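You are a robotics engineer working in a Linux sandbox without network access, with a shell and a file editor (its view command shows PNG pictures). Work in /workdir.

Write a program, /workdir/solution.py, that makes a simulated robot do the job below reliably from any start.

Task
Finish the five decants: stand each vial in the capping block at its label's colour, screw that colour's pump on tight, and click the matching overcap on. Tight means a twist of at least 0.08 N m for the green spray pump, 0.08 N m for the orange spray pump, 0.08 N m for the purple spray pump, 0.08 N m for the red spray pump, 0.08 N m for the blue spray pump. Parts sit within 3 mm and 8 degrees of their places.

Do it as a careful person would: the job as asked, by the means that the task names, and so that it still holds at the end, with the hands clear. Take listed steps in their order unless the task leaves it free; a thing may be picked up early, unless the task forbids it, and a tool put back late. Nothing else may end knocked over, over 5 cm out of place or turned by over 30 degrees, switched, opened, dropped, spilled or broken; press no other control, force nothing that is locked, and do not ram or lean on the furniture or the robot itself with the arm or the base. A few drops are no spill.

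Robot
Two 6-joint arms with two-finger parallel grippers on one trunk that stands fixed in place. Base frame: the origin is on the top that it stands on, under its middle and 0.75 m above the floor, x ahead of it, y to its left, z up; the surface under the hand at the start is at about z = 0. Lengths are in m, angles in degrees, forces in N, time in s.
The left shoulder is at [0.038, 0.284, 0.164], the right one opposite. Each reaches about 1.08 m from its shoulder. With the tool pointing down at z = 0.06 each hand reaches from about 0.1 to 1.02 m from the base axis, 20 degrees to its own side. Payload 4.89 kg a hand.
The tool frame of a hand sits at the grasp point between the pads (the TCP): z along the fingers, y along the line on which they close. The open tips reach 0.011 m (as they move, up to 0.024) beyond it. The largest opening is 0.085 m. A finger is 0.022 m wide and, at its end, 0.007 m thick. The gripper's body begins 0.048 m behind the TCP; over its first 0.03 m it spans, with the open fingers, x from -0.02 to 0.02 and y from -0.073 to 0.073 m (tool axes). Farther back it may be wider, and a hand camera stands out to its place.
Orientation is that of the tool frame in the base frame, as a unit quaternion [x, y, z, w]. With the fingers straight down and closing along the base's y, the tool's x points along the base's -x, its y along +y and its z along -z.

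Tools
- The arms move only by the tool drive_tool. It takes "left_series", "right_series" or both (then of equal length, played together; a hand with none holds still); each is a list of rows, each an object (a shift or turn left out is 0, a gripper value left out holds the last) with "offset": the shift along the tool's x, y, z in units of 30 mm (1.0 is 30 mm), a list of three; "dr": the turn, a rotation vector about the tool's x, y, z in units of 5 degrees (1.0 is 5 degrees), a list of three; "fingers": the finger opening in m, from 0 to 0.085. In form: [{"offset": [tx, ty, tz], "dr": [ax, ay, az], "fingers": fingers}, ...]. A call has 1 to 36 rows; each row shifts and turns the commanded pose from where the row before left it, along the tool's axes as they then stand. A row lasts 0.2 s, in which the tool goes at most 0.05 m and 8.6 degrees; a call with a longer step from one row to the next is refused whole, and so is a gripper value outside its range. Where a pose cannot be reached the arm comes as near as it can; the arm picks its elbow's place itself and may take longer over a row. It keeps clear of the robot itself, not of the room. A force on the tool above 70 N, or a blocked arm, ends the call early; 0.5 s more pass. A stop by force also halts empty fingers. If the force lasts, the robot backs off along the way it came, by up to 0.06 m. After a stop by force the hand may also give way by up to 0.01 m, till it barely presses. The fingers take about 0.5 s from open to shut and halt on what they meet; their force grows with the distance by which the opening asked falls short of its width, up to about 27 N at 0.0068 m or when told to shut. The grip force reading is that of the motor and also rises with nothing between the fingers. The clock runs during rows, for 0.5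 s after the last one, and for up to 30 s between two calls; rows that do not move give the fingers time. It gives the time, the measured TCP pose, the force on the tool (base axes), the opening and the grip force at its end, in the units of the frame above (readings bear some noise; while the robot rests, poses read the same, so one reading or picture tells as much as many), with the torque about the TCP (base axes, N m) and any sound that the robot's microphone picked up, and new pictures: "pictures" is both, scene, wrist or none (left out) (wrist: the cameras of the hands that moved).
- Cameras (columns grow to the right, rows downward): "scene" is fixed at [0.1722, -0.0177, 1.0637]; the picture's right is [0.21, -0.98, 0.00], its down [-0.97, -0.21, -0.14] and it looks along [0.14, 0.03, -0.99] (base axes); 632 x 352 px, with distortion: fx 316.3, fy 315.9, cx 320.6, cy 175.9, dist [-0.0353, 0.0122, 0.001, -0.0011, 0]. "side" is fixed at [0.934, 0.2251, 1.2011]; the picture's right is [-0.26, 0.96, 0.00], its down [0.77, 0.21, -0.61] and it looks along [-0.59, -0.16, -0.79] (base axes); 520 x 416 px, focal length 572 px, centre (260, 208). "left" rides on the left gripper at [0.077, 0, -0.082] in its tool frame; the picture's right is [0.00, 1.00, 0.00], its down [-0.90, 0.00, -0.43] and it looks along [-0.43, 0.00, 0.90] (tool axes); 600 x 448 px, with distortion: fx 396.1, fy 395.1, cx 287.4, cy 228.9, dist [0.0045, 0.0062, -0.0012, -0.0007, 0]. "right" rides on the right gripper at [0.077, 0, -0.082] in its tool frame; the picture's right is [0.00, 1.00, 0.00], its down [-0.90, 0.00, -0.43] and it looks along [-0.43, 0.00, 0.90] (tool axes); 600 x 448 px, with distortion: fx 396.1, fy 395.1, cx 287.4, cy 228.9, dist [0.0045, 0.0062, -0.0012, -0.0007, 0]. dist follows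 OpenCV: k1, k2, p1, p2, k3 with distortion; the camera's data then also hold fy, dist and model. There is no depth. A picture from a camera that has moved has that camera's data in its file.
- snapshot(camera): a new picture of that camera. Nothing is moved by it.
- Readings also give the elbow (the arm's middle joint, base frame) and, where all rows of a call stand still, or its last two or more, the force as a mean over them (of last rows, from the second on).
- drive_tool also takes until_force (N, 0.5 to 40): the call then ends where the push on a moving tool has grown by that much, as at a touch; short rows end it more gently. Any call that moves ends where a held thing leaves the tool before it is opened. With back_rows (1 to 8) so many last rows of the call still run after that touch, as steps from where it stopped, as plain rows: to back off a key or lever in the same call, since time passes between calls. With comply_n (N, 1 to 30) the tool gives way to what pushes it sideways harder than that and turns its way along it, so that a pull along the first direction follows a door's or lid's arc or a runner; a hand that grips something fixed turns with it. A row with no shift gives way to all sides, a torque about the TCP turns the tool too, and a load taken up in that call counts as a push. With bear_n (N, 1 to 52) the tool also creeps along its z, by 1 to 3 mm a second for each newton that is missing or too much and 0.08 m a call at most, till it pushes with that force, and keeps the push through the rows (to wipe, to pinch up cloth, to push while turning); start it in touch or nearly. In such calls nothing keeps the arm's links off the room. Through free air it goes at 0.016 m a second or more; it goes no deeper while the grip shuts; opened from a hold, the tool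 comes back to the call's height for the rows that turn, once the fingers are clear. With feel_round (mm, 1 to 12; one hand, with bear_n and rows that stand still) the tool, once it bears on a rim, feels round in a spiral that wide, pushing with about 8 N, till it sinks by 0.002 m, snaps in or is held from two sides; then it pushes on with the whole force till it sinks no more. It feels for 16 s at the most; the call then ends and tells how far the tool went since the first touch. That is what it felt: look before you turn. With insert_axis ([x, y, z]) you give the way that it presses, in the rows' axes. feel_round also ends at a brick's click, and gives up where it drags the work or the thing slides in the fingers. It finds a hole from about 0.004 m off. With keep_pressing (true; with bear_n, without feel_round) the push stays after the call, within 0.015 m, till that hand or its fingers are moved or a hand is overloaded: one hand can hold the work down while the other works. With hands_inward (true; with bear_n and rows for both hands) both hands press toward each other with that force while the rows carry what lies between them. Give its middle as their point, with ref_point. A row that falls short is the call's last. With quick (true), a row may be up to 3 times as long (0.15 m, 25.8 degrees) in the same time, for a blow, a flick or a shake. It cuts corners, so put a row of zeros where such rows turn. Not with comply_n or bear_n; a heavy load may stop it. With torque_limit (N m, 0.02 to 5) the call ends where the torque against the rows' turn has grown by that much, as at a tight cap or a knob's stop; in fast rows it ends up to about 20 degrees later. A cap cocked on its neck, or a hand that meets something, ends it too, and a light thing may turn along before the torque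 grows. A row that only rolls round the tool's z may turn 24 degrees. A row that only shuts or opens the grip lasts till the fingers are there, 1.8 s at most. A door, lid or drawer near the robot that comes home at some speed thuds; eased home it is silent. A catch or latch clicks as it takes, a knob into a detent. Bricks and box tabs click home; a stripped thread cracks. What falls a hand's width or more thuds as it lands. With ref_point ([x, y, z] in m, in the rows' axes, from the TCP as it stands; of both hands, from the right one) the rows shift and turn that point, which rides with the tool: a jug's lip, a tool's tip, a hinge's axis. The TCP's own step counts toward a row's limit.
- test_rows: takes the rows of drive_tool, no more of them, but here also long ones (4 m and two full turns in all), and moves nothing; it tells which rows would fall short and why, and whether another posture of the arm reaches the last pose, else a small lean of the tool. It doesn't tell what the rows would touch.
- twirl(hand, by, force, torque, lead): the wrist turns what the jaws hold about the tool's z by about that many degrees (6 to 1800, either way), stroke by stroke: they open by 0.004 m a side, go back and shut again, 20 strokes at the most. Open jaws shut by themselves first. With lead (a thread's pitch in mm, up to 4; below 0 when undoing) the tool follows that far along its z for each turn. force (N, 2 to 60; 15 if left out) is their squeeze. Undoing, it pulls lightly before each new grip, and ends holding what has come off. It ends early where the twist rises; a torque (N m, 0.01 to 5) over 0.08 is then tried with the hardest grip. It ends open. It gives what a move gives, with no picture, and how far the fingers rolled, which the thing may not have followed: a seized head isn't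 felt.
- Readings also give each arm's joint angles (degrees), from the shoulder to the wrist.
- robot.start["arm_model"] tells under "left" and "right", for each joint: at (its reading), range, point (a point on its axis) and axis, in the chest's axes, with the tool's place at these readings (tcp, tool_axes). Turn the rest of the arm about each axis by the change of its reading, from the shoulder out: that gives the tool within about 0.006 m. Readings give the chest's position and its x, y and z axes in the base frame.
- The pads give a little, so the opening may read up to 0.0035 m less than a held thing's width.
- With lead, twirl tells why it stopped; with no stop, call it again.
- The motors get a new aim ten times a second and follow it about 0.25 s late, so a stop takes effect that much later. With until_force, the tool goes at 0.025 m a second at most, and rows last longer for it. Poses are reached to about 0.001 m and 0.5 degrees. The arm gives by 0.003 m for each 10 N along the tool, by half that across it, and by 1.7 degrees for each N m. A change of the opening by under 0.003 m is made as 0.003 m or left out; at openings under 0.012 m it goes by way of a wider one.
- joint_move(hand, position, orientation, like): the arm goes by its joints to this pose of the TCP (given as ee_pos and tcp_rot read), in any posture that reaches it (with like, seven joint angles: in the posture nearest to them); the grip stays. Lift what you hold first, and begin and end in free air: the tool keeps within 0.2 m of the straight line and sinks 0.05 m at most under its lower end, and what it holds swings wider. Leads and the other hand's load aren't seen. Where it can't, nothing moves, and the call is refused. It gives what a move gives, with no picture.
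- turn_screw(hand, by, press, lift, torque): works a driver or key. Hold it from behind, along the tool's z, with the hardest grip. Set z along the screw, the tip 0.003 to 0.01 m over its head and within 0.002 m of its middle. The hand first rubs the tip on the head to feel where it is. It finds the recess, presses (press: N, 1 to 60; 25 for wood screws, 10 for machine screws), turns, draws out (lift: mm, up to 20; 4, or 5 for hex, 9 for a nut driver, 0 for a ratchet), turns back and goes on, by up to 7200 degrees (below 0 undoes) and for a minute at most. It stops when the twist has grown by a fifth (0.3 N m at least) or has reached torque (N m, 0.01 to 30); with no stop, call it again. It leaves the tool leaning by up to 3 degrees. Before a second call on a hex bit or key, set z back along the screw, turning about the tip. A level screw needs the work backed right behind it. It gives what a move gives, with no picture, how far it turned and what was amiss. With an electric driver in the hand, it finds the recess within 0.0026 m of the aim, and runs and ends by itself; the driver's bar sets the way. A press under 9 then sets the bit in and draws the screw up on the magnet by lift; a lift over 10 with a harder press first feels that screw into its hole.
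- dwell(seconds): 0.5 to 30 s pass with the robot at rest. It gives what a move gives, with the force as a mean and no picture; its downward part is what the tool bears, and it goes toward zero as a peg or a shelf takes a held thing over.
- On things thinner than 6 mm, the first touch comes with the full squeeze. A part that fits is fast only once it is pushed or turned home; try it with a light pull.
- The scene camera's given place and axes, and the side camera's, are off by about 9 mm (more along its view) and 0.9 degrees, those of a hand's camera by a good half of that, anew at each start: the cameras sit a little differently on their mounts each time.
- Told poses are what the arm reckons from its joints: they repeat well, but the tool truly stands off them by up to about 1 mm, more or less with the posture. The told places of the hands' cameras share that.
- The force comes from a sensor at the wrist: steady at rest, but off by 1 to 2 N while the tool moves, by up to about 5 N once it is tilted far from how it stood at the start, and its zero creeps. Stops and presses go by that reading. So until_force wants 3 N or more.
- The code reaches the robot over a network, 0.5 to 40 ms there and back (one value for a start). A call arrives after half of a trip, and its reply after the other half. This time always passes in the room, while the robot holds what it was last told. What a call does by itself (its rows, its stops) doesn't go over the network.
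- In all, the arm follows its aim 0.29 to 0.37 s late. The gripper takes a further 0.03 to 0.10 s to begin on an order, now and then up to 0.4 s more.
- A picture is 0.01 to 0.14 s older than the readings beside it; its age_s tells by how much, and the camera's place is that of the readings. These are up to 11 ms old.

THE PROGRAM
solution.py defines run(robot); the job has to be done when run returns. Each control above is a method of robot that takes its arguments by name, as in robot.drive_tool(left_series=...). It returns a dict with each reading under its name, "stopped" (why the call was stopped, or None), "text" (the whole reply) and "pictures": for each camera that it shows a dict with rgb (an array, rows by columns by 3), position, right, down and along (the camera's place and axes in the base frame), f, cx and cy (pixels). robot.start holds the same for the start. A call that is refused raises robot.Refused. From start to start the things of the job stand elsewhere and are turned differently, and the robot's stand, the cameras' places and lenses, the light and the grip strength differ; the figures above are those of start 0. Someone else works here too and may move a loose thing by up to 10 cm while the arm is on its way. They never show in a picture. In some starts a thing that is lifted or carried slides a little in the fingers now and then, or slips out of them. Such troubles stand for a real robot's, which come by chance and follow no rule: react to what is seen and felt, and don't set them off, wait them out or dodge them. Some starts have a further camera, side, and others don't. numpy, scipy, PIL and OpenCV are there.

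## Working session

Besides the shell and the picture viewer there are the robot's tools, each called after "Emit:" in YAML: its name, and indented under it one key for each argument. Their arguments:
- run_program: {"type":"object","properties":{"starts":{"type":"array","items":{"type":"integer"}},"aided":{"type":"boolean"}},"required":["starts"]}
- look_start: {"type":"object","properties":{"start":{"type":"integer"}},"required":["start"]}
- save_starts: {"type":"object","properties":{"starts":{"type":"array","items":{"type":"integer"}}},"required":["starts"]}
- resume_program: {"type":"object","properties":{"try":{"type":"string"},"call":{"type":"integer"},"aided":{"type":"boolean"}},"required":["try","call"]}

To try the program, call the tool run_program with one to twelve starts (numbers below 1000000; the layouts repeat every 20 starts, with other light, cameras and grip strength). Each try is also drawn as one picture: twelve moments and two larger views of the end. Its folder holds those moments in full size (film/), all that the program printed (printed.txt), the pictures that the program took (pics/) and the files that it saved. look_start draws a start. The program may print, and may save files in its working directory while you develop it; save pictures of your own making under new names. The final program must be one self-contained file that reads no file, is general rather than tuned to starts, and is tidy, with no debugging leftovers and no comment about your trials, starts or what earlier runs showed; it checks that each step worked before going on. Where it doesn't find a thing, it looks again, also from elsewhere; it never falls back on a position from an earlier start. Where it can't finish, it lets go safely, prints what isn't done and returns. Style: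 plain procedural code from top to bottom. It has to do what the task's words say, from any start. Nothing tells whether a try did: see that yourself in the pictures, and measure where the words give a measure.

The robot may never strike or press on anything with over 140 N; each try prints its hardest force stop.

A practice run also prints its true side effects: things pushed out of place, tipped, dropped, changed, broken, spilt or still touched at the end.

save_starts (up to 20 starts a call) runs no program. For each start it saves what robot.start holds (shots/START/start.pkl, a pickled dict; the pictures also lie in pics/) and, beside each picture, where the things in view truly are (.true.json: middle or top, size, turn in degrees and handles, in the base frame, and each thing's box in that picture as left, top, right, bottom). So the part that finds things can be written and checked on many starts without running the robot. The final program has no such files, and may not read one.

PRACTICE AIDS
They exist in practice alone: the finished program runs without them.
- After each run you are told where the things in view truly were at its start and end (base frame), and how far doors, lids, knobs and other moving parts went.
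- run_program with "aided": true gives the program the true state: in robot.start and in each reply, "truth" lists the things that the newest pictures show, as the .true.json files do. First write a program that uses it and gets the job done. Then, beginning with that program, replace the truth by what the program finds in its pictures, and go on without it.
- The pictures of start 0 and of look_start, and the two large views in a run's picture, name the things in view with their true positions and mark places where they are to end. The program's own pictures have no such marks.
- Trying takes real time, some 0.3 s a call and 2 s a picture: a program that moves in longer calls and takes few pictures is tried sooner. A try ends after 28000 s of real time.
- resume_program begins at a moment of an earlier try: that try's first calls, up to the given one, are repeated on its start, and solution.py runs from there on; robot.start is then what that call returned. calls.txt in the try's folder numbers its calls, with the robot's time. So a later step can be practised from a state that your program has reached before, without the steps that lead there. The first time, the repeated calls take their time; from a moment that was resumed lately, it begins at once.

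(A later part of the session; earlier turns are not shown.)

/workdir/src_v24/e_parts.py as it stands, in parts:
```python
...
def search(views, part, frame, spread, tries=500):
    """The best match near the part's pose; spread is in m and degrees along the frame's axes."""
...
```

```bash
cd /workdir; cat lg.sh; ./lg.sh 026_start78 '===== pump green' '===== pump orange' 200 | grep -v ' test ' | head -120
```

```text
#!/bin/sh
# lg.sh run_dir_suffix 'from' 'to' 
awk "/$2/{f=1} /$3/{f=0} f" runs/$1/log.txt | sed 's/stopped in row \([0-9]*\) (right hand): the force on the tool changed by as much as was asked; the commanded pose now lies on the row.s line,as far along as the tool got/STOP\1/' | cut -c1-${4:-200}
   >> ===== pump green
   >> NOTE fake parts [-50. -21.   0.]
#324 348s drive  [219.7,-159.8,115.5] yaw=93.9 z=[-0.0,0.3] F=[0.3,-0.6,-0.2] Tz=0.04 w=25.7  
#325 pic hover pump green
   >> standing pump green [ 224.  -170.    39.9] moved [  4.5 -10.6   0. ] s 0.31 L 0.99
#326 349s drive  [224.1,-169.9,115.4] yaw=93.9 z=[-0.1,0.4] F=[0.2,-0.1,-0.8] Tz=0.02 w=25.7  
#327 352s drive {'until_force': 5} [224.1,-170.3,66.2] yaw=93.9 z=[-0.0,0.3] F=[0.3,-0.7,-0.2] Tz=0.03 w=25.7  
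#328 354s drive  [224.0,-170.3,66.2] yaw=93.9 z=[-0.0,0.3] F=[-0.4,-0.5,-0.2] Tz=0.02 w=15.6  
#329 pic held pump green
      T green overcap [225, -182, 34] -84.0 2 rel[1.0, -11.7, -32.2]
   >> standing pump green [ 225.4 -168.3   40. ] moved [1.4 1.7 0. ] s 0.47 L 0.99
   >> grasp [1.8 1.5 0. ]
#330 356s drive  [223.9,-170.2,110.3] yaw=93.9 z=[-0.0,0.3] F=[0.0,-0.2,-0.7] Tz=0.01 w=15.6  
#334 362s drive  [155.7,58.5,165.2] yaw=234.7 z=[-0.2,0.4] F=[-0.1,-0.5,-0.4] Tz=0.02 w=15.6  
#335 pic over pump green
      T green overcap [162, 69, 133] 56.0 2 rel[6.3, 10.5, -32.2]
   >> edges 165 184 52
   >> block [ 0.16  0.06  0.16 -0.04]
   >> grip [0.  0.4 0.4] 1.3 [1.12 0.98 1.  ]
#336 363s drive  [155.9,59.3,152.2] yaw=234.8 z=[0.3,0.2] F=[0.2,-0.1,-0.4] Tz=0.04 w=15.6  
   >> aim error [0.4 0. ]
#337 366s drive {'until_force': 3.5} [156.0,59.2,103.8] yaw=234.8 z=[0.3,0.2] F=[0.0,-0.1,-0.8] Tz=-0.01 w=0.0 STOP13 
   >> height 15.9
#338 385s drive {'bear_n': 5,'feel_round': 3,'insert_axis': [0.0053271849407040715,0.0027595777845989557,0.9999820027535785]} [157.4,57.7,91.1] yaw=234.8 z=[0.4,0.5] F=[0.0,1.8,4.7] Tz=0.02 w=0.0  ['t
#339 386s drive  [157.2,57.3,91.3] yaw=234.6 z=[0.4,0.6] F=[0.6,1.3,2.4] Tz=0.02 w=0.0  
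#340 387s drive {'until_force': 3.5} [157.3,57.2,91.4] yaw=235.0 z=[0.1,0.5] F=[0.1,0.5,0.7] Tz=0.02 w=0.0 STOP3 
   >> height 3.5
#341 404s drive {'bear_n': 5,'feel_round': 3,'insert_axis': [0.008092130717804187,-0.0025494110860391243,0.9999640083140795]} [159.3,58.2,91.1] yaw=235.0 z=[0.2,0.4] F=[-1.4,-0.8,4.8] Tz=0.02 w=0.0  [
#342 405s drive  [159.2,58.2,91.3] yaw=235.0 z=[0.2,0.4] F=[-0.5,-0.6,0.3] Tz=0.03 w=0.0  
#343 406s drive {'until_force': 3.5} [159.1,58.3,91.2] yaw=235.0 z=[0.2,0.4] F=[-0.7,-0.5,0.4] Tz=0.03 w=0.0 STOP3 
   >> height 3.3
#344 408s drive  [159.2,58.7,135.4] yaw=235.0 z=[0.1,0.5] F=[0.1,-0.4,-1.0] Tz=0.0 w=0.0  
#348 409s drive  [156.4,59.3,164.9] yaw=235.0 z=[0.1,0.5] F=[0.4,-0.2,-1.4] Tz=-0.02 w=0.0  
#349 pic over pump green
      T green overcap [176, 78, 40] 150.0 90 
   >> edges 172 189 55
   >> block [-0.18  0.1   0.11  0.02]
   >> TROUBLE it slipped out of the fingers
#350 410s drive  [156.5,59.3,164.8] yaw=235.0 z=[0.1,0.5] F=[0.1,-0.1,-1.2] Tz=-0.03 w=0.0  
#352 414s drive  [145.5,59.5,177.3] yaw=179.8 z=[8.0,-0.4] F=[0.0,-0.8,-1.0] Tz=0.01 w=85.2  
#353 pic survey
#355 417s drive  [148.2,51.5,177.3] yaw=224.9 z=[5.9,5.3] F=[0.2,0.4,-0.6] Tz=0.01 w=85.2  
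#356 pic survey
#358 420s drive  [156.6,48.4,177.3] yaw=269.8 z=[0.3,7.8] F=[0.0,-0.2,-0.5] Tz=0.0 w=85.2  
#359 pic survey
#361 423s drive  [164.8,51.2,177.1] yaw=314.9 z=[-5.5,5.8] F=[-0.4,-0.3,-0.5] Tz=0.03 w=85.2  
#362 pic survey
   >> cand pump green [170.2  70.4  38.7] lean 60 s 0.35 True L 0.93
   >> cand pump green [172.4  68.9  38.5] lean 61 s 0.35 True L 0.95
   >> cand pump green [141.6  82.   25.1] lean 66 s 0.45 True L 0.51
   >> cand pump green [143.8  34.8  28.5] lean 62 s 0.41 True L 0.96
   >> cand pump green [ 259.8 -124.2   56. ] lean 66 s 0.32 True L -1.00
#364 432s drive  [231.6,-177.5,177.1] yaw=314.9 z=[-5.5,5.8] F=[0.1,-0.1,-0.8] Tz=0.0 w=85.2  
#365 pic survey
#367 435s drive  [223.5,-181.4,177.2] yaw=270.1 z=[-0.0,7.9] F=[0.5,-0.4,-0.6] Tz=0.02 w=85.2  
#368 pic survey
#370 438s drive  [215.5,-178.3,177.5] yaw=225.1 z=[5.5,5.8] F=[0.5,-0.2,-0.6] Tz=0.03 w=85.2  
#371 pic survey
#373 441s drive  [212.5,-169.6,177.6] yaw=179.8 z=[7.9,0.2] F=[0.1,-0.8,-0.5] Tz=0.03 w=85.2  
#374 pic survey
   >> cand pump green [ 269.8 -138.7   39.9] lean 0 s 0.95 True L 0.94
   >> cand pump green [ 269.9 -138.7   39.8] lean 0 s 0.95 True L 0.94
   >> cand pump green [412.4 -96.7  22.2] lean 37 s 0.16 True L 0.94
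   >> cand pump green [165.7  30.8  15.5] lean 83 s 0.54 True L 0.80
   >> cand pump green [143.1  60.5  33.6] lean 77 s 0.34 True L 0.83
#380 451s drive  [268.2,-139.7,116.4] yaw=224.2 z=[0.2,0.1] F=[0.2,-0.3,-0.3] Tz=0.02 w=25.2  
#381 pic hover pump green
   >> standing pump green [ 269.5 -138.5   39.8] moved [-0.3  0.1  0. ] s 1.00 L 0.94
#382 452s drive  [268.7,-138.9,116.4] yaw=224.2 z=[0.2,0.1] F=[0.0,-0.4,-0.5] Tz=0.04 w=25.2  
#383 455s drive {'until_force': 5} [269.3,-138.6,66.4] yaw=224.2 z=[0.2,0.1] F=[0.0,-0.3,-0.4] Tz=0.03 w=25.2  
#384 456s drive  [269.3,-138.6,66.5] yaw=224.2 z=[0.2,0.1] F=[0.1,-0.4,-0.2] Tz=0.04 w=13.2  
#385 pic held pump green
   >> standing pump green [ 269.8 -138.5   39.8] moved [0.3 0.  0. ] s 0.78 L 0.98
   >> grasp [-0.3 -0.3  0.5]
#386 458s drive  [268.8,-139.3,110.3] yaw=224.2 z=[0.2,0.1] F=[-0.2,-0.3,-1.0] Tz=-0.01 w=13.2  
#390 461s drive  [152.5,59.1,164.3] yaw=234.7 z=[-0.0,-0.4] F=[-0.3,-1.0,-0.9] Tz=0.03 w=13.2  
#391 pic over pump green
      T green spray pump [152, 59, 134] -73.0 1 rel[-0.5, -0.1, -30.3]
   >> edges 167 182 51
   >> block [0.14 0.07 0.11 0.01]
   >> grip [-0.  -0.1  0.2] 0.7 [1.46 1.34 1.32]
#392 462s drive  [152.4,58.2,151.8] yaw=234.7 z=[0.2,0.1] F=[0.3,-0.2,-0.6] Tz=0.0 w=13.2  
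   >> aim error [-0.5 -0.6]
#393 466s drive {'until_force': 3.5} [152.7,59.1,88.1] yaw=234.7 z=[0.2,0.1] F=[0.0,-0.4,0.0] Tz=0.01 w=13.2 STOP16 
   >> height -0.3
#394 467s drive  [152.6,59.0,88.1] yaw=234.7 z=[0.2,0.1] F=[0.2,-0.7,-0.3] Tz=0.02 w=23.5  
#395 469s drive  [152.5,59.0,112.6] yaw=234.7 z=[0.3,0.2] F=[0.5,-0.7,-1.0] Tz=-0.02 w=23.5  
#396 470s drive  [152.3,58.8,139.7] yaw=234.7 z=[0.2,0.1] F=[0.1,-0.4,-1.2] Tz=0.01 w=23.5  
#400 471s drive  [153.4,58.7,140.1] yaw=235.2 z=[-0.5,-0.1] F=[0.3,-0.7,-0.9] Tz=0.03 w=23.3  
#401 pic after pump green
      T green spray pump [153, 59, 58] -73.0 0 
   >> edges 129 147 40
   >> block [-0.19 -0.25 -0.23 -0.03]
   >> tint 2.12
#405 475s drive  [153.3,58.9,140.3] yaw=300.0 z=[-0.1,0.1] F=[0.0,-0.8,-0.6] Tz=0.03 w=23.3  
#406 pic settle green
   >> edges 112 121 37
   >> block [-0.31  0.06 -0.13  0.02]
#407 476s drive  [152.9,58.2,120.0] yaw=300.0 z=[-0.3,0.0] F=[0.7,-0.6,-0.4] Tz=0.01 w=23.3  
#408 478s drive {'until_force': 5} [153.4,58.5,87.7] yaw=300.0 z=[-0.1,0.1] F=[0.5,-0.7,-0.4] Tz=0.02 w=23.3  
#409 479s drive  [153.3,58.4,87.7] yaw=300.0 z=[-0.1,0.1] F=[0.3,-0.2,-0.3] Tz=0.03 w=23.3  
#410 480s drive  [153.3,58.4,87.8] yaw=300.0 z=[-0.1,0.1] F=[0.3,-0.7,-0.1] Tz=0.03 w=13.2  
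#411 485s drive {'torque_limit': 0.06} [152.7,58.9,86.5] yaw=172.1 z=[-0.1,0.0] F=[-1.4,-0.1,2.4] Tz=0.04 w=13.2  
   >> turned 128 [0. 0.]
#412 486s drive  [152.5,59.1,85.9] yaw=172.1 z=[-0.1,0.0] F=[0.2,-0.6,-0.6] Tz=0.03 w=21.1  
#413 492s drive  [152.8,59.0,87.2] yaw=300.0 z=[-0.1,-0.2] F=[0.4,-1.1,-0.7] Tz=0.02 w=21.1  
#414 493s drive  [152.8,59.0,87.2] yaw=300.0 z=[-0.1,-0.2] F=[0.6,-0.8,-1.1] Tz=0.01 w=13.2  
#415 498s drive {'torque_limit': 0.06} [153.0,59.1,86.3] yaw=171.9 z=[-0.1,0.0] F=[0.0,-1.7,2.6] Tz=0.02 w=13.2  
   >> turned 256 [0. 0. 0.]
#416 499s drive  [152.9,59.2,85.2] yaw=171.9 z=[-0.1,0.0] F=[-0.1,-0.6,-1.0] Tz=0.02 w=21.1  
#417 504s drive  [152.8,59.0,87.1] yaw=300.1 z=[-0.2,-0.1] F=[0.2,-0.8,-0.8] Tz=0.01 w=21.1  
#418 505s drive  [152.7,59.0,87.2] yaw=300.1 z=[-0.2,-0.1] F=[0.5,-0.7,-0.8] Tz=0.01 w=13.2  
#419 510s drive {'torque_limit': 0.06} [153.1,59.1,86.3] yaw=209.7 z=[0.0,0.0] F=[0.7,-0.5,-0.9] Tz=-0.01 w=13.2 stopped in row 16 (right hand): the torque grew by the amount asked; the commanded pose
#420 511s drive  [153.1,59.1,86.3] yaw=206.1 z=[0.0,0.0] F=[0.0,-0.5,-0.6] Tz=0.01 w=13.2  
#421 512s drive  [153.2,59.0,86.3] yaw=202.3 z=[0.0,0.0] F=[0.2,-1.1,-0.9] Tz=0.09 w=13.2  
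#422 514s drive  [153.2,59.0,86.3] yaw=198.1 z=[0.0,0.0] F=[0.5,-0.7,-0.8] Tz=0.08 w=13.2  
#423 515s drive  [153.2,59.0,86.2] yaw=194.3 z=[0.0,0.0] F=[0.3,-0.7,-0.5] Tz=0.11 w=12.7  
#424 517s drive  [153.2,59.0,86.2] yaw=190.3 z=[0.0,0.0] F=[0.3,-0.9,-1.1] Tz=0.13 w=12.7  
#425 518s drive  [153.2,59.0,86.2] yaw=186.3 z=[0.0,0.0] F=[0.6,-1.1,-0.5] Tz=0.16 w=13.2  
   >> resists [0.   0.08 0.07 0.1  0.12 0.15]
```

```bash
cd /workdir; ./lg.sh 026_start78 '===== overcap green' '===== overcap orange' 200 | grep -v ' test ' | head -170
```

```text
   >> ===== overcap green
   >> NOTE fake parts [-16.  75.   0.]
#752 982s drive  [204.8,-106.9,101.9] yaw=237.7 z=[0.4,-0.2] F=[0.5,-0.9,-0.7] Tz=0.02 w=27.1  
#753 pic hover overcap green
      T blue spray pump [322, 89, 56] -133.0 0 
   >> standing overcap green [ 196.6 -107.6   20.1] moved [-8.  -1.1  0. ] s 0.19 L -0.97
   >> TROUBLE it is no longer where it was
#754 984s drive  [204.0,-107.1,165.5] yaw=237.8 z=[0.6,-0.1] F=[0.6,-0.7,-1.3] Tz=-0.01 w=27.1  
#756 988s drive  [193.5,-107.3,177.5] yaw=180.2 z=[8.1,0.2] F=[0.9,-1.0,-1.2] Tz=0.0 w=85.2  
#757 pic survey
#759 990s drive  [196.4,-115.2,176.9] yaw=224.9 z=[5.9,5.9] F=[0.4,-0.4,-0.8] Tz=0.02 w=85.2  
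#760 pic survey
#762 993s drive  [204.2,-118.3,177.7] yaw=270.0 z=[0.2,8.0] F=[0.5,-0.1,-0.7] Tz=0.01 w=85.2  
#763 pic survey
#765 996s drive  [212.3,-115.0,177.3] yaw=315.1 z=[-5.4,5.8] F=[0.4,-0.7,-0.8] Tz=0.02 w=85.2  
#766 pic survey
   >> cand overcap green [155.6  36.4  29.5] lean 24 s 0.30 True L 0.60
   >> cand overcap green [155.4  47.7  40.1] lean 21 s 0.40 True L 0.53
   >> cand overcap green [157.8  52.2  20. ] lean 0 s 0.24 True L 0.53
   >> cand overcap green [154.3  63.6  32.3] lean 63 s 0.30 True L 0.45
   >> cand overcap green [154.9  46.7  20. ] lean 0 s 0.25 True L 0.55
   >> cand overcap green [159.5  42.7  25. ] lean 24 s 0.28 True L 0.59
   >> cand overcap green [156.   32.3  34.1] lean 38 s 0.33 True L 0.60
#768 1006s drive  [212.2,-115.0,177.3] yaw=315.1 z=[-5.4,5.8] F=[0.5,-0.5,-1.1] Tz=0.01 w=85.2  
#769 pic survey
#771 1009s drive  [204.4,-117.9,176.9] yaw=270.1 z=[-0.2,7.7] F=[1.0,-0.1,-1.3] Tz=0.03 w=85.2  
#772 pic survey
#774 1012s drive  [196.5,-114.9,176.7] yaw=225.3 z=[5.6,5.7] F=[0.9,-0.7,-1.1] Tz=0.04 w=85.2  
#775 pic survey
#777 1015s drive  [192.5,-106.2,177.9] yaw=179.9 z=[8.0,0.1] F=[0.3,-0.8,-1.5] Tz=0.02 w=85.2  
#778 pic survey
   >> cand overcap green [156.1  37.7  28.5] lean 24 s 0.32 True L 0.61
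   >> cand overcap green [155.3  48.3  40.4] lean 18 s 0.38 True L 0.53
   >> cand overcap green [156.9  53.8  20. ] lean 0 s 0.29 True L 0.50
   >> cand overcap green [152.3  57.2  37.2] lean 69 s 0.31 True L 0.45
   >> cand overcap green [155.1  49.3  20. ] lean 0 s 0.24 True L 0.55
   >> cand overcap green [155.7  41.5  19.9] lean 30 s 0.30 True L 0.50
   >> cand overcap green [154.7  45.   48.7] lean 21 s 0.28 True L 0.50
#780 1026s drive  [226.7,-155.6,212.8] yaw=179.9 z=[8.0,0.1] F=[0.3,-0.4,-1.5] Tz=0.02 w=85.2  
#781 pic survey
#783 1028s drive  [234.7,-176.0,213.2] yaw=225.2 z=[5.6,5.7] F=[0.5,-0.6,-0.7] Tz=0.0 w=85.2  
#784 pic survey
#786 1031s drive  [254.8,-184.1,213.8] yaw=269.8 z=[0.2,8.1] F=[1.0,-0.7,-0.9] Tz=0.0 w=85.2  
#787 pic survey
#789 1034s drive  [275.2,-175.8,213.6] yaw=315.2 z=[-5.5,5.5] F=[0.8,-0.8,-0.6] Tz=0.01 w=85.2  
#790 pic survey
   >> cand overcap green [153.   51.4  20. ] lean 0 s 0.26 True L 0.66
#792 1039s drive  [275.2,-75.7,213.4] yaw=315.2 z=[-5.5,5.5] F=[0.8,-0.9,-0.9] Tz=0.02 w=85.2  
#793 pic survey
#795 1042s drive  [254.8,-84.2,213.1] yaw=270.0 z=[-0.1,7.8] F=[1.0,-0.6,-1.0] Tz=0.02 w=85.2  
#796 pic survey
#798 1045s drive  [235.0,-76.3,213.9] yaw=225.0 z=[5.5,5.6] F=[1.0,-0.9,-0.7] Tz=0.04 w=85.2  
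#799 pic survey
#801 1048s drive  [226.6,-55.9,213.3] yaw=180.0 z=[8.0,-0.2] F=[0.5,-1.1,-1.2] Tz=0.02 w=85.2  
#802 pic survey
   >> cand overcap green [155.6  47.   20. ] lean 3 s 0.32 True L 0.59
#804 1053s drive  [226.5,-255.6,212.9] yaw=180.0 z=[8.0,-0.1] F=[0.4,-0.8,-0.8] Tz=0.03 w=85.2  
#805 pic survey
#807 1056s drive  [234.8,-275.5,213.2] yaw=225.0 z=[5.8,5.6] F=[0.5,-0.7,-0.7] Tz=0.01 w=85.2  
#808 pic survey
#810 1058s drive  [254.3,-284.6,213.6] yaw=269.8 z=[0.1,8.0] F=[0.5,0.0,-1.0] Tz=0.05 w=85.2  
#811 pic survey
#813 1061s drive  [274.9,-275.7,213.5] yaw=315.2 z=[-5.8,5.6] F=[0.4,-0.6,-0.7] Tz=0.03 w=85.2  
#814 pic survey
#816 1066s drive  [274.8,54.1,213.7] yaw=315.2 z=[-5.8,5.6] F=[0.4,-1.1,-0.6] Tz=0.0 w=85.2  
#817 pic survey
#819 1069s drive  [254.8,45.7,213.5] yaw=270.1 z=[-0.0,7.9] F=[1.2,-1.0,-1.0] Tz=0.01 w=85.2  
#820 pic survey
#822 1072s drive  [234.3,53.8,213.5] yaw=224.8 z=[5.6,5.6] F=[0.7,-0.8,-0.5] Tz=0.02 w=85.2  
#823 pic survey
#825 1075s drive  [226.5,74.4,213.5] yaw=180.1 z=[8.0,0.1] F=[0.6,-0.9,-1.1] Tz=0.02 w=85.2  
#826 pic survey
#828 1079s drive  [226.9,223.9,213.8] yaw=180.2 z=[8.0,0.1] F=[0.5,-0.7,-1.3] Tz=0.02 w=85.2  
#829 pic survey
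#831 1082s drive  [234.8,203.4,213.5] yaw=224.9 z=[5.6,5.6] F=[0.8,-0.8,-1.0] Tz=0.03 w=85.2  
#832 pic survey
#834 1085s drive  [254.9,196.0,213.8] yaw=269.9 z=[0.1,8.0] F=[0.4,-0.5,-1.0] Tz=0.03 w=85.2  
#835 pic survey
#837 1088s drive  [274.9,203.7,212.9] yaw=315.1 z=[-5.5,5.9] F=[0.2,-1.0,-0.4] Tz=0.01 w=85.2  
#838 pic survey
#840 1092s drive  [275.0,353.9,213.3] yaw=315.1 z=[-5.5,5.9] F=[0.6,-1.1,-0.4] Tz=0.02 w=85.2  
#841 pic survey
#843 1095s drive  [254.9,346.3,213.6] yaw=269.7 z=[-0.1,7.9] F=[1.0,-0.6,-0.5] Tz=0.02 w=85.2  
#844 pic survey
#846 1098s drive  [234.9,354.6,213.9] yaw=224.9 z=[5.7,5.4] F=[1.3,-1.2,-1.0] Tz=0.06 w=85.2  
#847 pic survey
#849 1101s drive  [227.2,374.3,213.0] yaw=180.2 z=[7.9,-0.1] F=[0.7,-1.1,-0.5] Tz=0.02 w=85.2  
#850 pic survey
#854 1106s drive  [153.3,59.5,140.6] yaw=234.9 z=[-0.2,-0.2] F=[0.5,-0.9,-0.6] Tz=0.04 w=85.2  
#855 pic after overcap green
   >> edges 122 141 42
   >> block [ 0.28 -0.03  0.86  0.  ]
   >> tint 1.71
#859 1108s drive  [153.2,59.2,140.0] yaw=229.7 z=[0.0,0.0] F=[0.8,-1.7,-0.4] Tz=0.01 w=0.0  
#860 1109s drive  [153.1,59.1,126.5] yaw=229.8 z=[0.0,0.0] F=[0.5,-0.9,-0.7] Tz=0.04 w=0.0  
#861 1111s drive {'until_force': 3} [153.2,59.4,107.7] yaw=229.8 z=[0.0,0.0] F=[1.0,-1.2,-0.3] Tz=0.03 w=0.0  
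   >> NOTE top -2.7
   >> TROUBLE the overcap is not on the pump
#862 1112s drive  [153.1,59.1,164.8] yaw=229.7 z=[0.0,0.0] F=[0.4,-1.0,-1.2] Tz=-0.02 w=0.0  
#864 1116s drive  [141.9,58.8,177.3] yaw=180.4 z=[8.1,-0.2] F=[0.5,-1.0,-1.1] Tz=0.01 w=85.2  
#865 pic survey
#867 1119s drive  [145.5,51.1,177.2] yaw=225.2 z=[5.9,5.5] F=[0.3,-0.7,-0.8] Tz=0.01 w=85.2  
#868 pic survey
#870 1122s drive  [152.7,48.3,177.5] yaw=270.0 z=[0.1,8.0] F=[0.5,-0.7,-0.6] Tz=0.02 w=85.2  
#871 pic survey
#873 1125s drive  [161.5,50.8,177.2] yaw=315.4 z=[-5.6,5.7] F=[0.7,-1.0,-0.8] Tz=0.0 w=85.2  
#874 pic survey
   >> cand overcap green [174.8  79.1  19.9] lean 5 s 0.29 True L 0.70
   >> cand overcap green [169.6  66.7  38.7] lean 86 s 0.71 True L 0.76
   >> cand overcap green [172.2  75.4  45.9] lean 53 s 0.28 True L 0.71
   >> cand overcap green [138.9  81.3  22.9] lean 59 s 0.40 True L 0.63
   >> cand overcap green [148.6  35.9  29.8] lean 21 s 0.31 True L 0.52
   >> cand overcap green [176.9  79.7  41.8] lean 57 s 0.26 True L 0.72
#880 1140s drive  [214.6,139.5,80.9] yaw=184.2 z=[-29.1,-49.1] F=[-2.4,-3.5,0.9] Tz=0.06 w=27.1 stopped in row 34 (right hand): the arm was blocked (forearm on something outside); the commanded pose i
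   >> TROUBLE the hand did not get through: stopped in row 34 (right hand): the arm was blocked (forearm on something outside); the commanded pose is now the measured one
#881 1142s drive  [214.7,139.7,164.0] yaw=183.8 z=[-29.1,-49.2] F=[-2.3,-3.2,0.2] Tz=0.05 w=27.1  ['the right forearm leant on something,up to 12 N','hardest press of base,trunk or arm so far: 43 N','
#883 1147s drive  [202.8,139.3,176.9] yaw=179.8 z=[7.8,-0.2] F=[0.9,-1.2,-1.1] Tz=0.02 w=85.2  ['hardest press of base,trunk or arm so far: 43 N','stops so far: 1']
#884 pic survey
#886 1150s drive  [206.8,131.6,176.3] yaw=224.8 z=[5.6,5.5] F=[0.6,-1.0,-0.9] Tz=0.04 w=85.2  ['hardest press of base,trunk or arm so far: 43 N','stops so far: 1']
#887 pic survey
#889 1153s drive  [214.2,128.1,176.1] yaw=270.3 z=[0.1,7.9] F=[1.2,-0.7,-0.7] Tz=0.03 w=85.2  ['hardest press of base,trunk or arm so far: 43 N','stops so far: 1']
#890 pic survey
#892 1156s drive  [222.2,131.4,176.8] yaw=315.2 z=[-5.6,5.6] F=[0.8,-0.7,-0.5] Tz=0.01 w=85.2  ['hardest press of base,trunk or arm so far: 43 N','stops so far: 1']
#893 pic survey
   >> cand overcap green [175.   81.8  49.4] lean 61 s 0.17 True L 0.42
   >> cand overcap green [181.8  85.2  39. ] lean 59 s 0.23 True L 0.72
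   >> cand overcap green [181.4  85.7  38.7] lean 45 s 0.34 True L 0.80
   >> cand overcap green [177.1  77.9  44.4] lean 60 s 0.16 True L 0.67
   >> cand overcap green [439.3 116.8  22.4] lean 44 s 0.13 True L -0.59
#895 1166s drive  [177.1,58.2,176.3] yaw=315.2 z=[-5.7,5.8] F=[1.2,-0.7,-0.9] Tz=0.01 w=85.2  ['hardest press of base,trunk or arm so far: 43 N','stops so far: 1']
#896 pic survey
#898 1168s drive  [169.0,55.7,177.3] yaw=269.8 z=[0.1,8.0] F=[1.3,-0.6,-0.6] Tz=0.03 w=85.2  ['hardest press of base,trunk or arm so far: 43 N','stops so far: 1']
#899 pic survey
#901 1171s drive  [161.4,58.6,177.0] yaw=225.1 z=[5.5,5.8] F=[0.8,-1.0,-1.0] Tz=0.03 w=85.2  ['hardest press of base,trunk or arm so far: 43 N','stops so far: 1']
#902 pic survey
#904 1174s drive  [158.2,66.9,177.0] yaw=180.0 z=[7.9,0.0] F=[0.8,-1.3,-1.1] Tz=0.03 w=85.2  ['hardest press of base,trunk or arm so far: 43 N','stops so far: 1']
#905 pic survey
   >> cand overcap green [172.1  77.8  20.1] lean 7 s 0.23 True L 0.73
   >> cand overcap green [158.5  81.8  30.1] lean 50 s 0.30 True L 0.72
   >> cand overcap green [168.3  73.3  51. ] lean 59 s 0.41 True L 0.71
   >> cand overcap green [153.4  87.7  16.6] lean 62 s 0.24 True L 0.68
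   >> cand overcap green [157.7  50.7  46.3] lean 43 s 0.23 True L 0.34
   >> cand overcap green [423.7 109.5  70.9] lean 69 s 0.32 True L -1.00
#907 1185s drive  [226.0,-156.0,213.2] yaw=180.0 z=[7.9,0.0] F=[0.5,-0.5,-1.2] Tz=0.01 w=85.2  ['hardest press of base,trunk or arm so far: 43 N','stops so far: 1']
#908 pic survey
#910 1188s drive  [235.1,-176.2,213.6] yaw=225.0 z=[5.6,5.5] F=[0.9,-0.2,-0.6] Tz=0.0 w=85.2  ['hardest press of base,trunk or arm so far: 43 N','stops so far: 1']
#911 pic survey
#913 1191s drive  [254.7,-184.1,213.1] yaw=270.0 z=[0.0,7.9] F=[0.7,-0.2,-0.2] Tz=0.02 w=85.2  ['hardest press of base,trunk or arm so far: 43 N','stops so far: 1']
#914 pic survey
#916 1194s drive  [275.6,-176.2,213.5] yaw=315.1 z=[-5.6,5.6] F=[0.9,-1.2,-0.2] Tz=-0.02 w=85.2  ['hardest press of base,trunk or arm so far: 43 N','stops so far: 1']
#917 pic survey
   >> cand overcap green [154.6  48.   20. ] lean 0 s 0.28 True L 0.60
   >> cand overcap green [153.2  51.9  20. ] lean 0 s 0.29 True L 0.66
#919 1199s drive  [274.7,-75.4,213.6] yaw=315.1 z=[-5.6,5.6] F=[1.1,-0.7,-0.5] Tz=0.01 w=85.2  ['hardest press of base,trunk or arm so far: 43 N','stops so far: 1']
#920 pic survey
#922 1202s drive  [254.7,-84.5,213.4] yaw=270.1 z=[-0.0,7.9] F=[1.2,-0.5,-1.1] Tz=0.02 w=85.2  ['hardest press of base,trunk or arm so far: 43 N','stops so far: 1']
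#923 pic survey
#925 1204s drive  [235.4,-75.5,214.0] yaw=224.8 z=[5.6,5.6] F=[1.5,-0.8,-1.2] Tz=0.05 w=85.2  ['hardest press of base,trunk or arm so far: 43 N','stops so far: 1']
#926 pic survey
#928 1207s drive  [227.0,-56.2,214.1] yaw=180.1 z=[8.0,0.0] F=[0.8,-1.5,-1.3] Tz=0.03 w=85.2  ['hardest press of base,trunk or arm so far: 43 N','stops so far: 1']
#929 pic survey
   >> cand overcap green [155.7  47.8  20. ] lean 2 s 0.33 True L 0.58
   >> cand overcap green [413.  -70.1  20. ] lean 0 s 0.09 True L 0.89
#931 1212s drive  [226.3,-255.6,213.2] yaw=180.1 z=[7.9,0.0] F=[0.6,-0.6,-1.2] Tz=0.02 w=85.2  ['hardest press of base,trunk or arm so far: 43 N','stops so far: 1']
#932 pic survey
#934 1215s drive  [234.9,-276.0,214.2] yaw=225.1 z=[5.9,5.5] F=[1.0,-0.5,-0.7] Tz=0.0 w=85.2  ['hardest press of base,trunk or arm so far: 43 N','stops so far: 1']
#935 pic survey
#937 1218s drive  [254.9,-284.1,213.5] yaw=269.8 z=[0.2,8.1] F=[0.8,-0.2,-0.7] Tz=0.03 w=85.2  ['hardest press of base,trunk or arm so far: 43 N','stops so far: 1']
#938 pic survey
#940 1221s drive  [274.5,-276.3,213.7] yaw=315.2 z=[-5.7,5.7] F=[0.9,-0.8,-0.7] Tz=0.0 w=85.2  ['hardest press of base,trunk or arm so far: 43 N','stops so far: 1']
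```

```bash
cd /workdir; cat > t25.py <<'E'
import re,sys,glob,numpy as np,collections
S=collections.defaultdict(list);W=collections.defaultdict(list)
for run in sys.argv[1:]:
  for f in sorted(glob.glob('runs/%03d_start*/log.txt'%int(run))):
    L=open(f).read().split('\n'); tag=None;w=None
    for l in L:
        m=re.search(r' w=([\d.]+)',l)
        if m: w=float(m[1])
        m=re.match(r'#\d+ pic (hover|held) (\w+) (\w+)',l)
        if m:
            tag=m[1],m[2]
            if m[1]=='held': W[m[2]].append(w)
        m=re.search(r'>> standing .* moved \[(.*)\] s ([\d.]+) L ([-\d.]+)',l)
        if m: S[tag].append((float(m[2]),float(m[3]),np.linalg.norm(np.array(m[1].split(),float))))
for k,v in sorted(S.items()):
    v=np.array(v); print(k,len(v),'s',np.sort(v[:,0])[:6],np.median(v[:,0]),'L',np.sort(v[:,1])[:6],np.median(v[:,1]),'moved',np.round(np.sort(v[:,2])[-4:],1))
for k,v in W.items(): print(k,collections.Counter(v).most_common())
E
python t25.py 22 23 24; grep -n "other arm" -B12 runs/026_start63/log.txt | grep -v ' test ' | cut -c1-220 | head -40
```

```text
('held', 'overcap') 87 s [0.45 0.51 0.51 0.53 0.53 0.58] 0.73 L [0.19 0.22 0.29 0.46 0.49 0.63] 0.88 moved [1.5 2.  2.3 2.8]
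('held', 'pump') 89 s [0.54 0.57 0.62 0.64 0.64 0.65] 0.79 L [0.13 0.47 0.52 0.61 0.68 0.7 ] 0.92 moved [1.5 1.5 1.6 1.6]
('held', 'vial') 91 s [0.5  0.64 0.68 0.68 0.68 0.68] 0.86 L [0.63 0.64 0.66 0.67 0.68 0.68] 0.89 moved [1.2 1.3 1.4 2.8]
('hover', 'overcap') 88 s [0.42 0.49 0.51 0.62 0.65 0.68] 0.865 L [0.32 0.33 0.34 0.54 0.55 0.56] 0.785 moved [2.8 3.  3.3 3.5]
('hover', 'pump') 92 s [0.87 0.88 0.9  0.9  0.9  0.9 ] 0.96 L [-0.    0.03  0.06  0.23  0.62  0.63] 0.855 moved [0.6 0.6 0.6 0.7]
('hover', 'vial') 91 s [0.5  0.54 0.57 0.61 0.64 0.64] 0.86 L [0.5  0.5  0.54 0.57 0.58 0.62] 0.89 moved [0.9 7.5 8.7 9.5]
vial [(21.1, 27), (20.8, 26), (21.2, 13), (21.3, 10), (20.7, 8), (20.9, 6), (20.6, 1)]
pump [(13.2, 36), (13.3, 27), (13.1, 13), (13.6, 5), (12.8, 3), (12.9, 3), (12.7, 2)]
overcap [(15.6, 28), (16.0, 25), (15.5, 12), (16.1, 9), (15.7, 7), (15.9, 5), (15.8, 1)]
44-#48 47s drive  [226.5,-138.5,213.3] yaw=179.9 z=[8.0,-0.0] F=[-0.1,0.1,0.2] Tz=0.01 w=85.2  
45-#49 pic survey
46-   >> cand pump green [ 280.6 -138.8   39.7] lean 0 s 0.94 True L 0.92
47-   >> cand pump orange [ 301.2 -210.2   40. ] lean 0 s 0.82 True L 0.79
48-   >> cand pump purple [260.  -67.6  39.9] lean 0 s 0.93 True L 0.72
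49-   >> cand pump red [ 290.9 -174.5   39.9] lean 0 s 0.94 True L 0.83
50-   >> cand pump blue [ 270.3 -103.2   39.7] lean 0 s 0.96 True L 0.71
51-   >> cand overcap green [ 243.3 -188.2   20. ] lean 1 s 0.79 True L 0.85
52-   >> cand overcap orange [212.  -81.6  20. ] lean 0 s 0.98 True L 0.87
53-   >> cand overcap purple [ 253.4 -223.9   20. ] lean 0 s 0.76 True L 0.61
54-   >> cand overcap red [ 222.5 -117.3   20. ] lean 0 s 0.95 True L 0.80
55-   >> cand overcap blue [ 232.9 -152.8   20. ] lean 1 s 0.84 True L 0.53
--
130-   >> ===== vial orange
131-#115 133s drive  [279.3,322.6,106.5] yaw=255.5 z=[3.2,14.2] F=[-0.3,0.9,0.2] Tz=-0.01 w=34.3  
132-#116 pic hover vial orange
133-   >> standing vial orange [279.5 334.1   6.5] moved [ 0.3  9.  -0. ] s 0.18 L -0.73
134-   >> TROUBLE it is no longer where it was
135-#117 135s drive  [279.1,322.4,165.1] yaw=255.5 z=[3.4,14.1] F=[-0.6,0.6,-0.2] Tz=-0.03 w=34.3  
136-#119 139s drive  [325.3,275.6,160.9] yaw=314.9 z=[-21.4,21.5] F=[0.3,0.8,0.1] Tz=0.04 w=85.2  
137-#120 pic survey
138-#122 142s drive  [278.9,256.6,160.6] yaw=270.1 z=[0.1,30.4] F=[0.0,1.2,0.2] Tz=0.01 w=85.2  
139-#123 pic survey
140-#125 144s drive  [232.5,275.6,161.1] yaw=224.9 z=[21.6,21.6] F=[-0.6,1.3,-0.4] Tz=-0.07 w=85.2  
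141-#126 pic survey
--
293-#264 311s drive  [226.8,42.8,139.8] yaw=263.5 z=[1.8,14.5] F=[-0.3,0.7,-0.1] Tz=0.0 w=31.2  
294-#265 pic after vial red
295-      T cedar decant vial [227, 45, 40] -7.0 0 
296-   >> edges 189 200 57
297-   >> block [-0.03 -0.1  -0.23 -0.1 ]
298-   >> tint 4.04
299-   >> ===== vial blue
300-#271 315s drive  [199.4,345.6,99.3] yaw=232.4 z=[9.1,11.4] F=[0.0,0.5,0.2] Tz=0.01 w=34.3  
301-#272 pic hover vial blue
302-   >> standing vial blue [203.2 337.2   0. ] moved [  1.6 -11.1   0. ] s 0.00 L -0.90
303-   >> TROUBLE it is no longer where it was
304-#273 317s drive  [199.7,345.4,164.9] yaw=232.4 z=[9.1,11.4] F=[-0.6,0.5,-0.8] Tz=-0.02 w=34.3  
309:#279 318s drive  [199.5,345.0,164.4] yaw=232.5 z=[9.1,11.7] F=[-0.6,0.4,-0.4] Tz=-0.01 w=85.2 stopped in row 3 (left hand): the arm was blocked (arm near the other arm); the commanded pose is now the measured one ['s
310:   >> STOPPED the hand did not get through: stopped in row 3 (left hand): the arm was blocked (arm near the other arm); the commanded pose is now the measured one
```

```bash
cd /workdir; sed -n 300,312p runs/026_start63/log.txt | cut -c1-400; grep -n "moved \[" runs/02[234]_start*/log.txt | grep standing | awk -F'moved' '{print $0}' | python -c "
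import sys,re,numpy as np
for l in sys.stdin:
    m=re.search(r'moved \[(.*)\] s',l)
    if np.linalg.norm(np.array(m[1].split(),float))>5: print(l.strip())"; ls runs/026_start63; tail -8 runs/026_start63/calls.txt | cut -c1-300
```

```text
#271 315s drive  [199.4,345.6,99.3] yaw=232.4 z=[9.1,11.4] F=[0.0,0.5,0.2] Tz=0.01 w=34.3  
#272 pic hover vial blue
   >> standing vial blue [203.2 337.2   0. ] moved [  1.6 -11.1   0. ] s 0.00 L -0.90
   >> TROUBLE it is no longer where it was
#273 317s drive  [199.7,345.4,164.9] yaw=232.4 z=[9.1,11.4] F=[-0.6,0.5,-0.8] Tz=-0.02 w=34.3  
#274 test right hand would fall short: row 2, 3 (row 2: the arm would meet the other arm; short by 0.051 m and 42.0 degrees; no clear posture reaches the last pose from here)
#275 test right hand would fall short: row 3, 4 (row 3: the arm would meet the other arm; short by 0.063 m and 12.0 degrees; no clear posture reaches the last pose from here)
#276 test right hand would fall short: row 2, 3 (row 2: the arm would meet the other arm; short by 0.005 m and 4.0 degrees; no clear posture reaches the last pose from here)
#277 test right hand would fall short: row 3, 4 (row 3: the arm would meet the other arm; short by 0.006 m and 1.0 degrees; no clear posture reaches the last pose from here)
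#279 318s drive  [199.5,345.0,164.4] yaw=232.5 z=[9.1,11.7] F=[-0.6,0.4,-0.4] Tz=-0.01 w=85.2 stopped in row 3 (left hand): the arm was blocked (arm near the other arm); the commanded pose is now the measured one ['stops so far: 1']
   >> STOPPED the hand did not get through: stopped in row 3 (left hand): the arm was blocked (arm near the other arm); the commanded pose is now the measured one
   >> real time 283 cpu 57
runs/024_start46/log.txt:321:   >> standing vial purple [259.5 277.4   6. ] moved [-1.9 -9.3 -0. ] s 0.75 L 0.57
runs/024_start46/log.txt:365:   >> standing vial red [268.3 332.7   6. ] moved [-2.4 -7.1 -0. ] s 0.79 L 0.50
runs/024_start46/log.txt:405:   >> standing vial blue [224.7 367.4   6. ] moved [-3.6 -7.9  0. ] s 0.50 L 0.58
calls.txt
film
film.png
log.txt
pics
printed.txt
recs.pkl
solution.py
272 314.8 s snapshot
273 316.6 s drive_tool
274 316.6 s test_rows
275 316.6 s test_rows
276 316.6 s test_rows
277 316.6 s test_rows
278 316.6 s test_rows
279 318.0 s drive_tool
```

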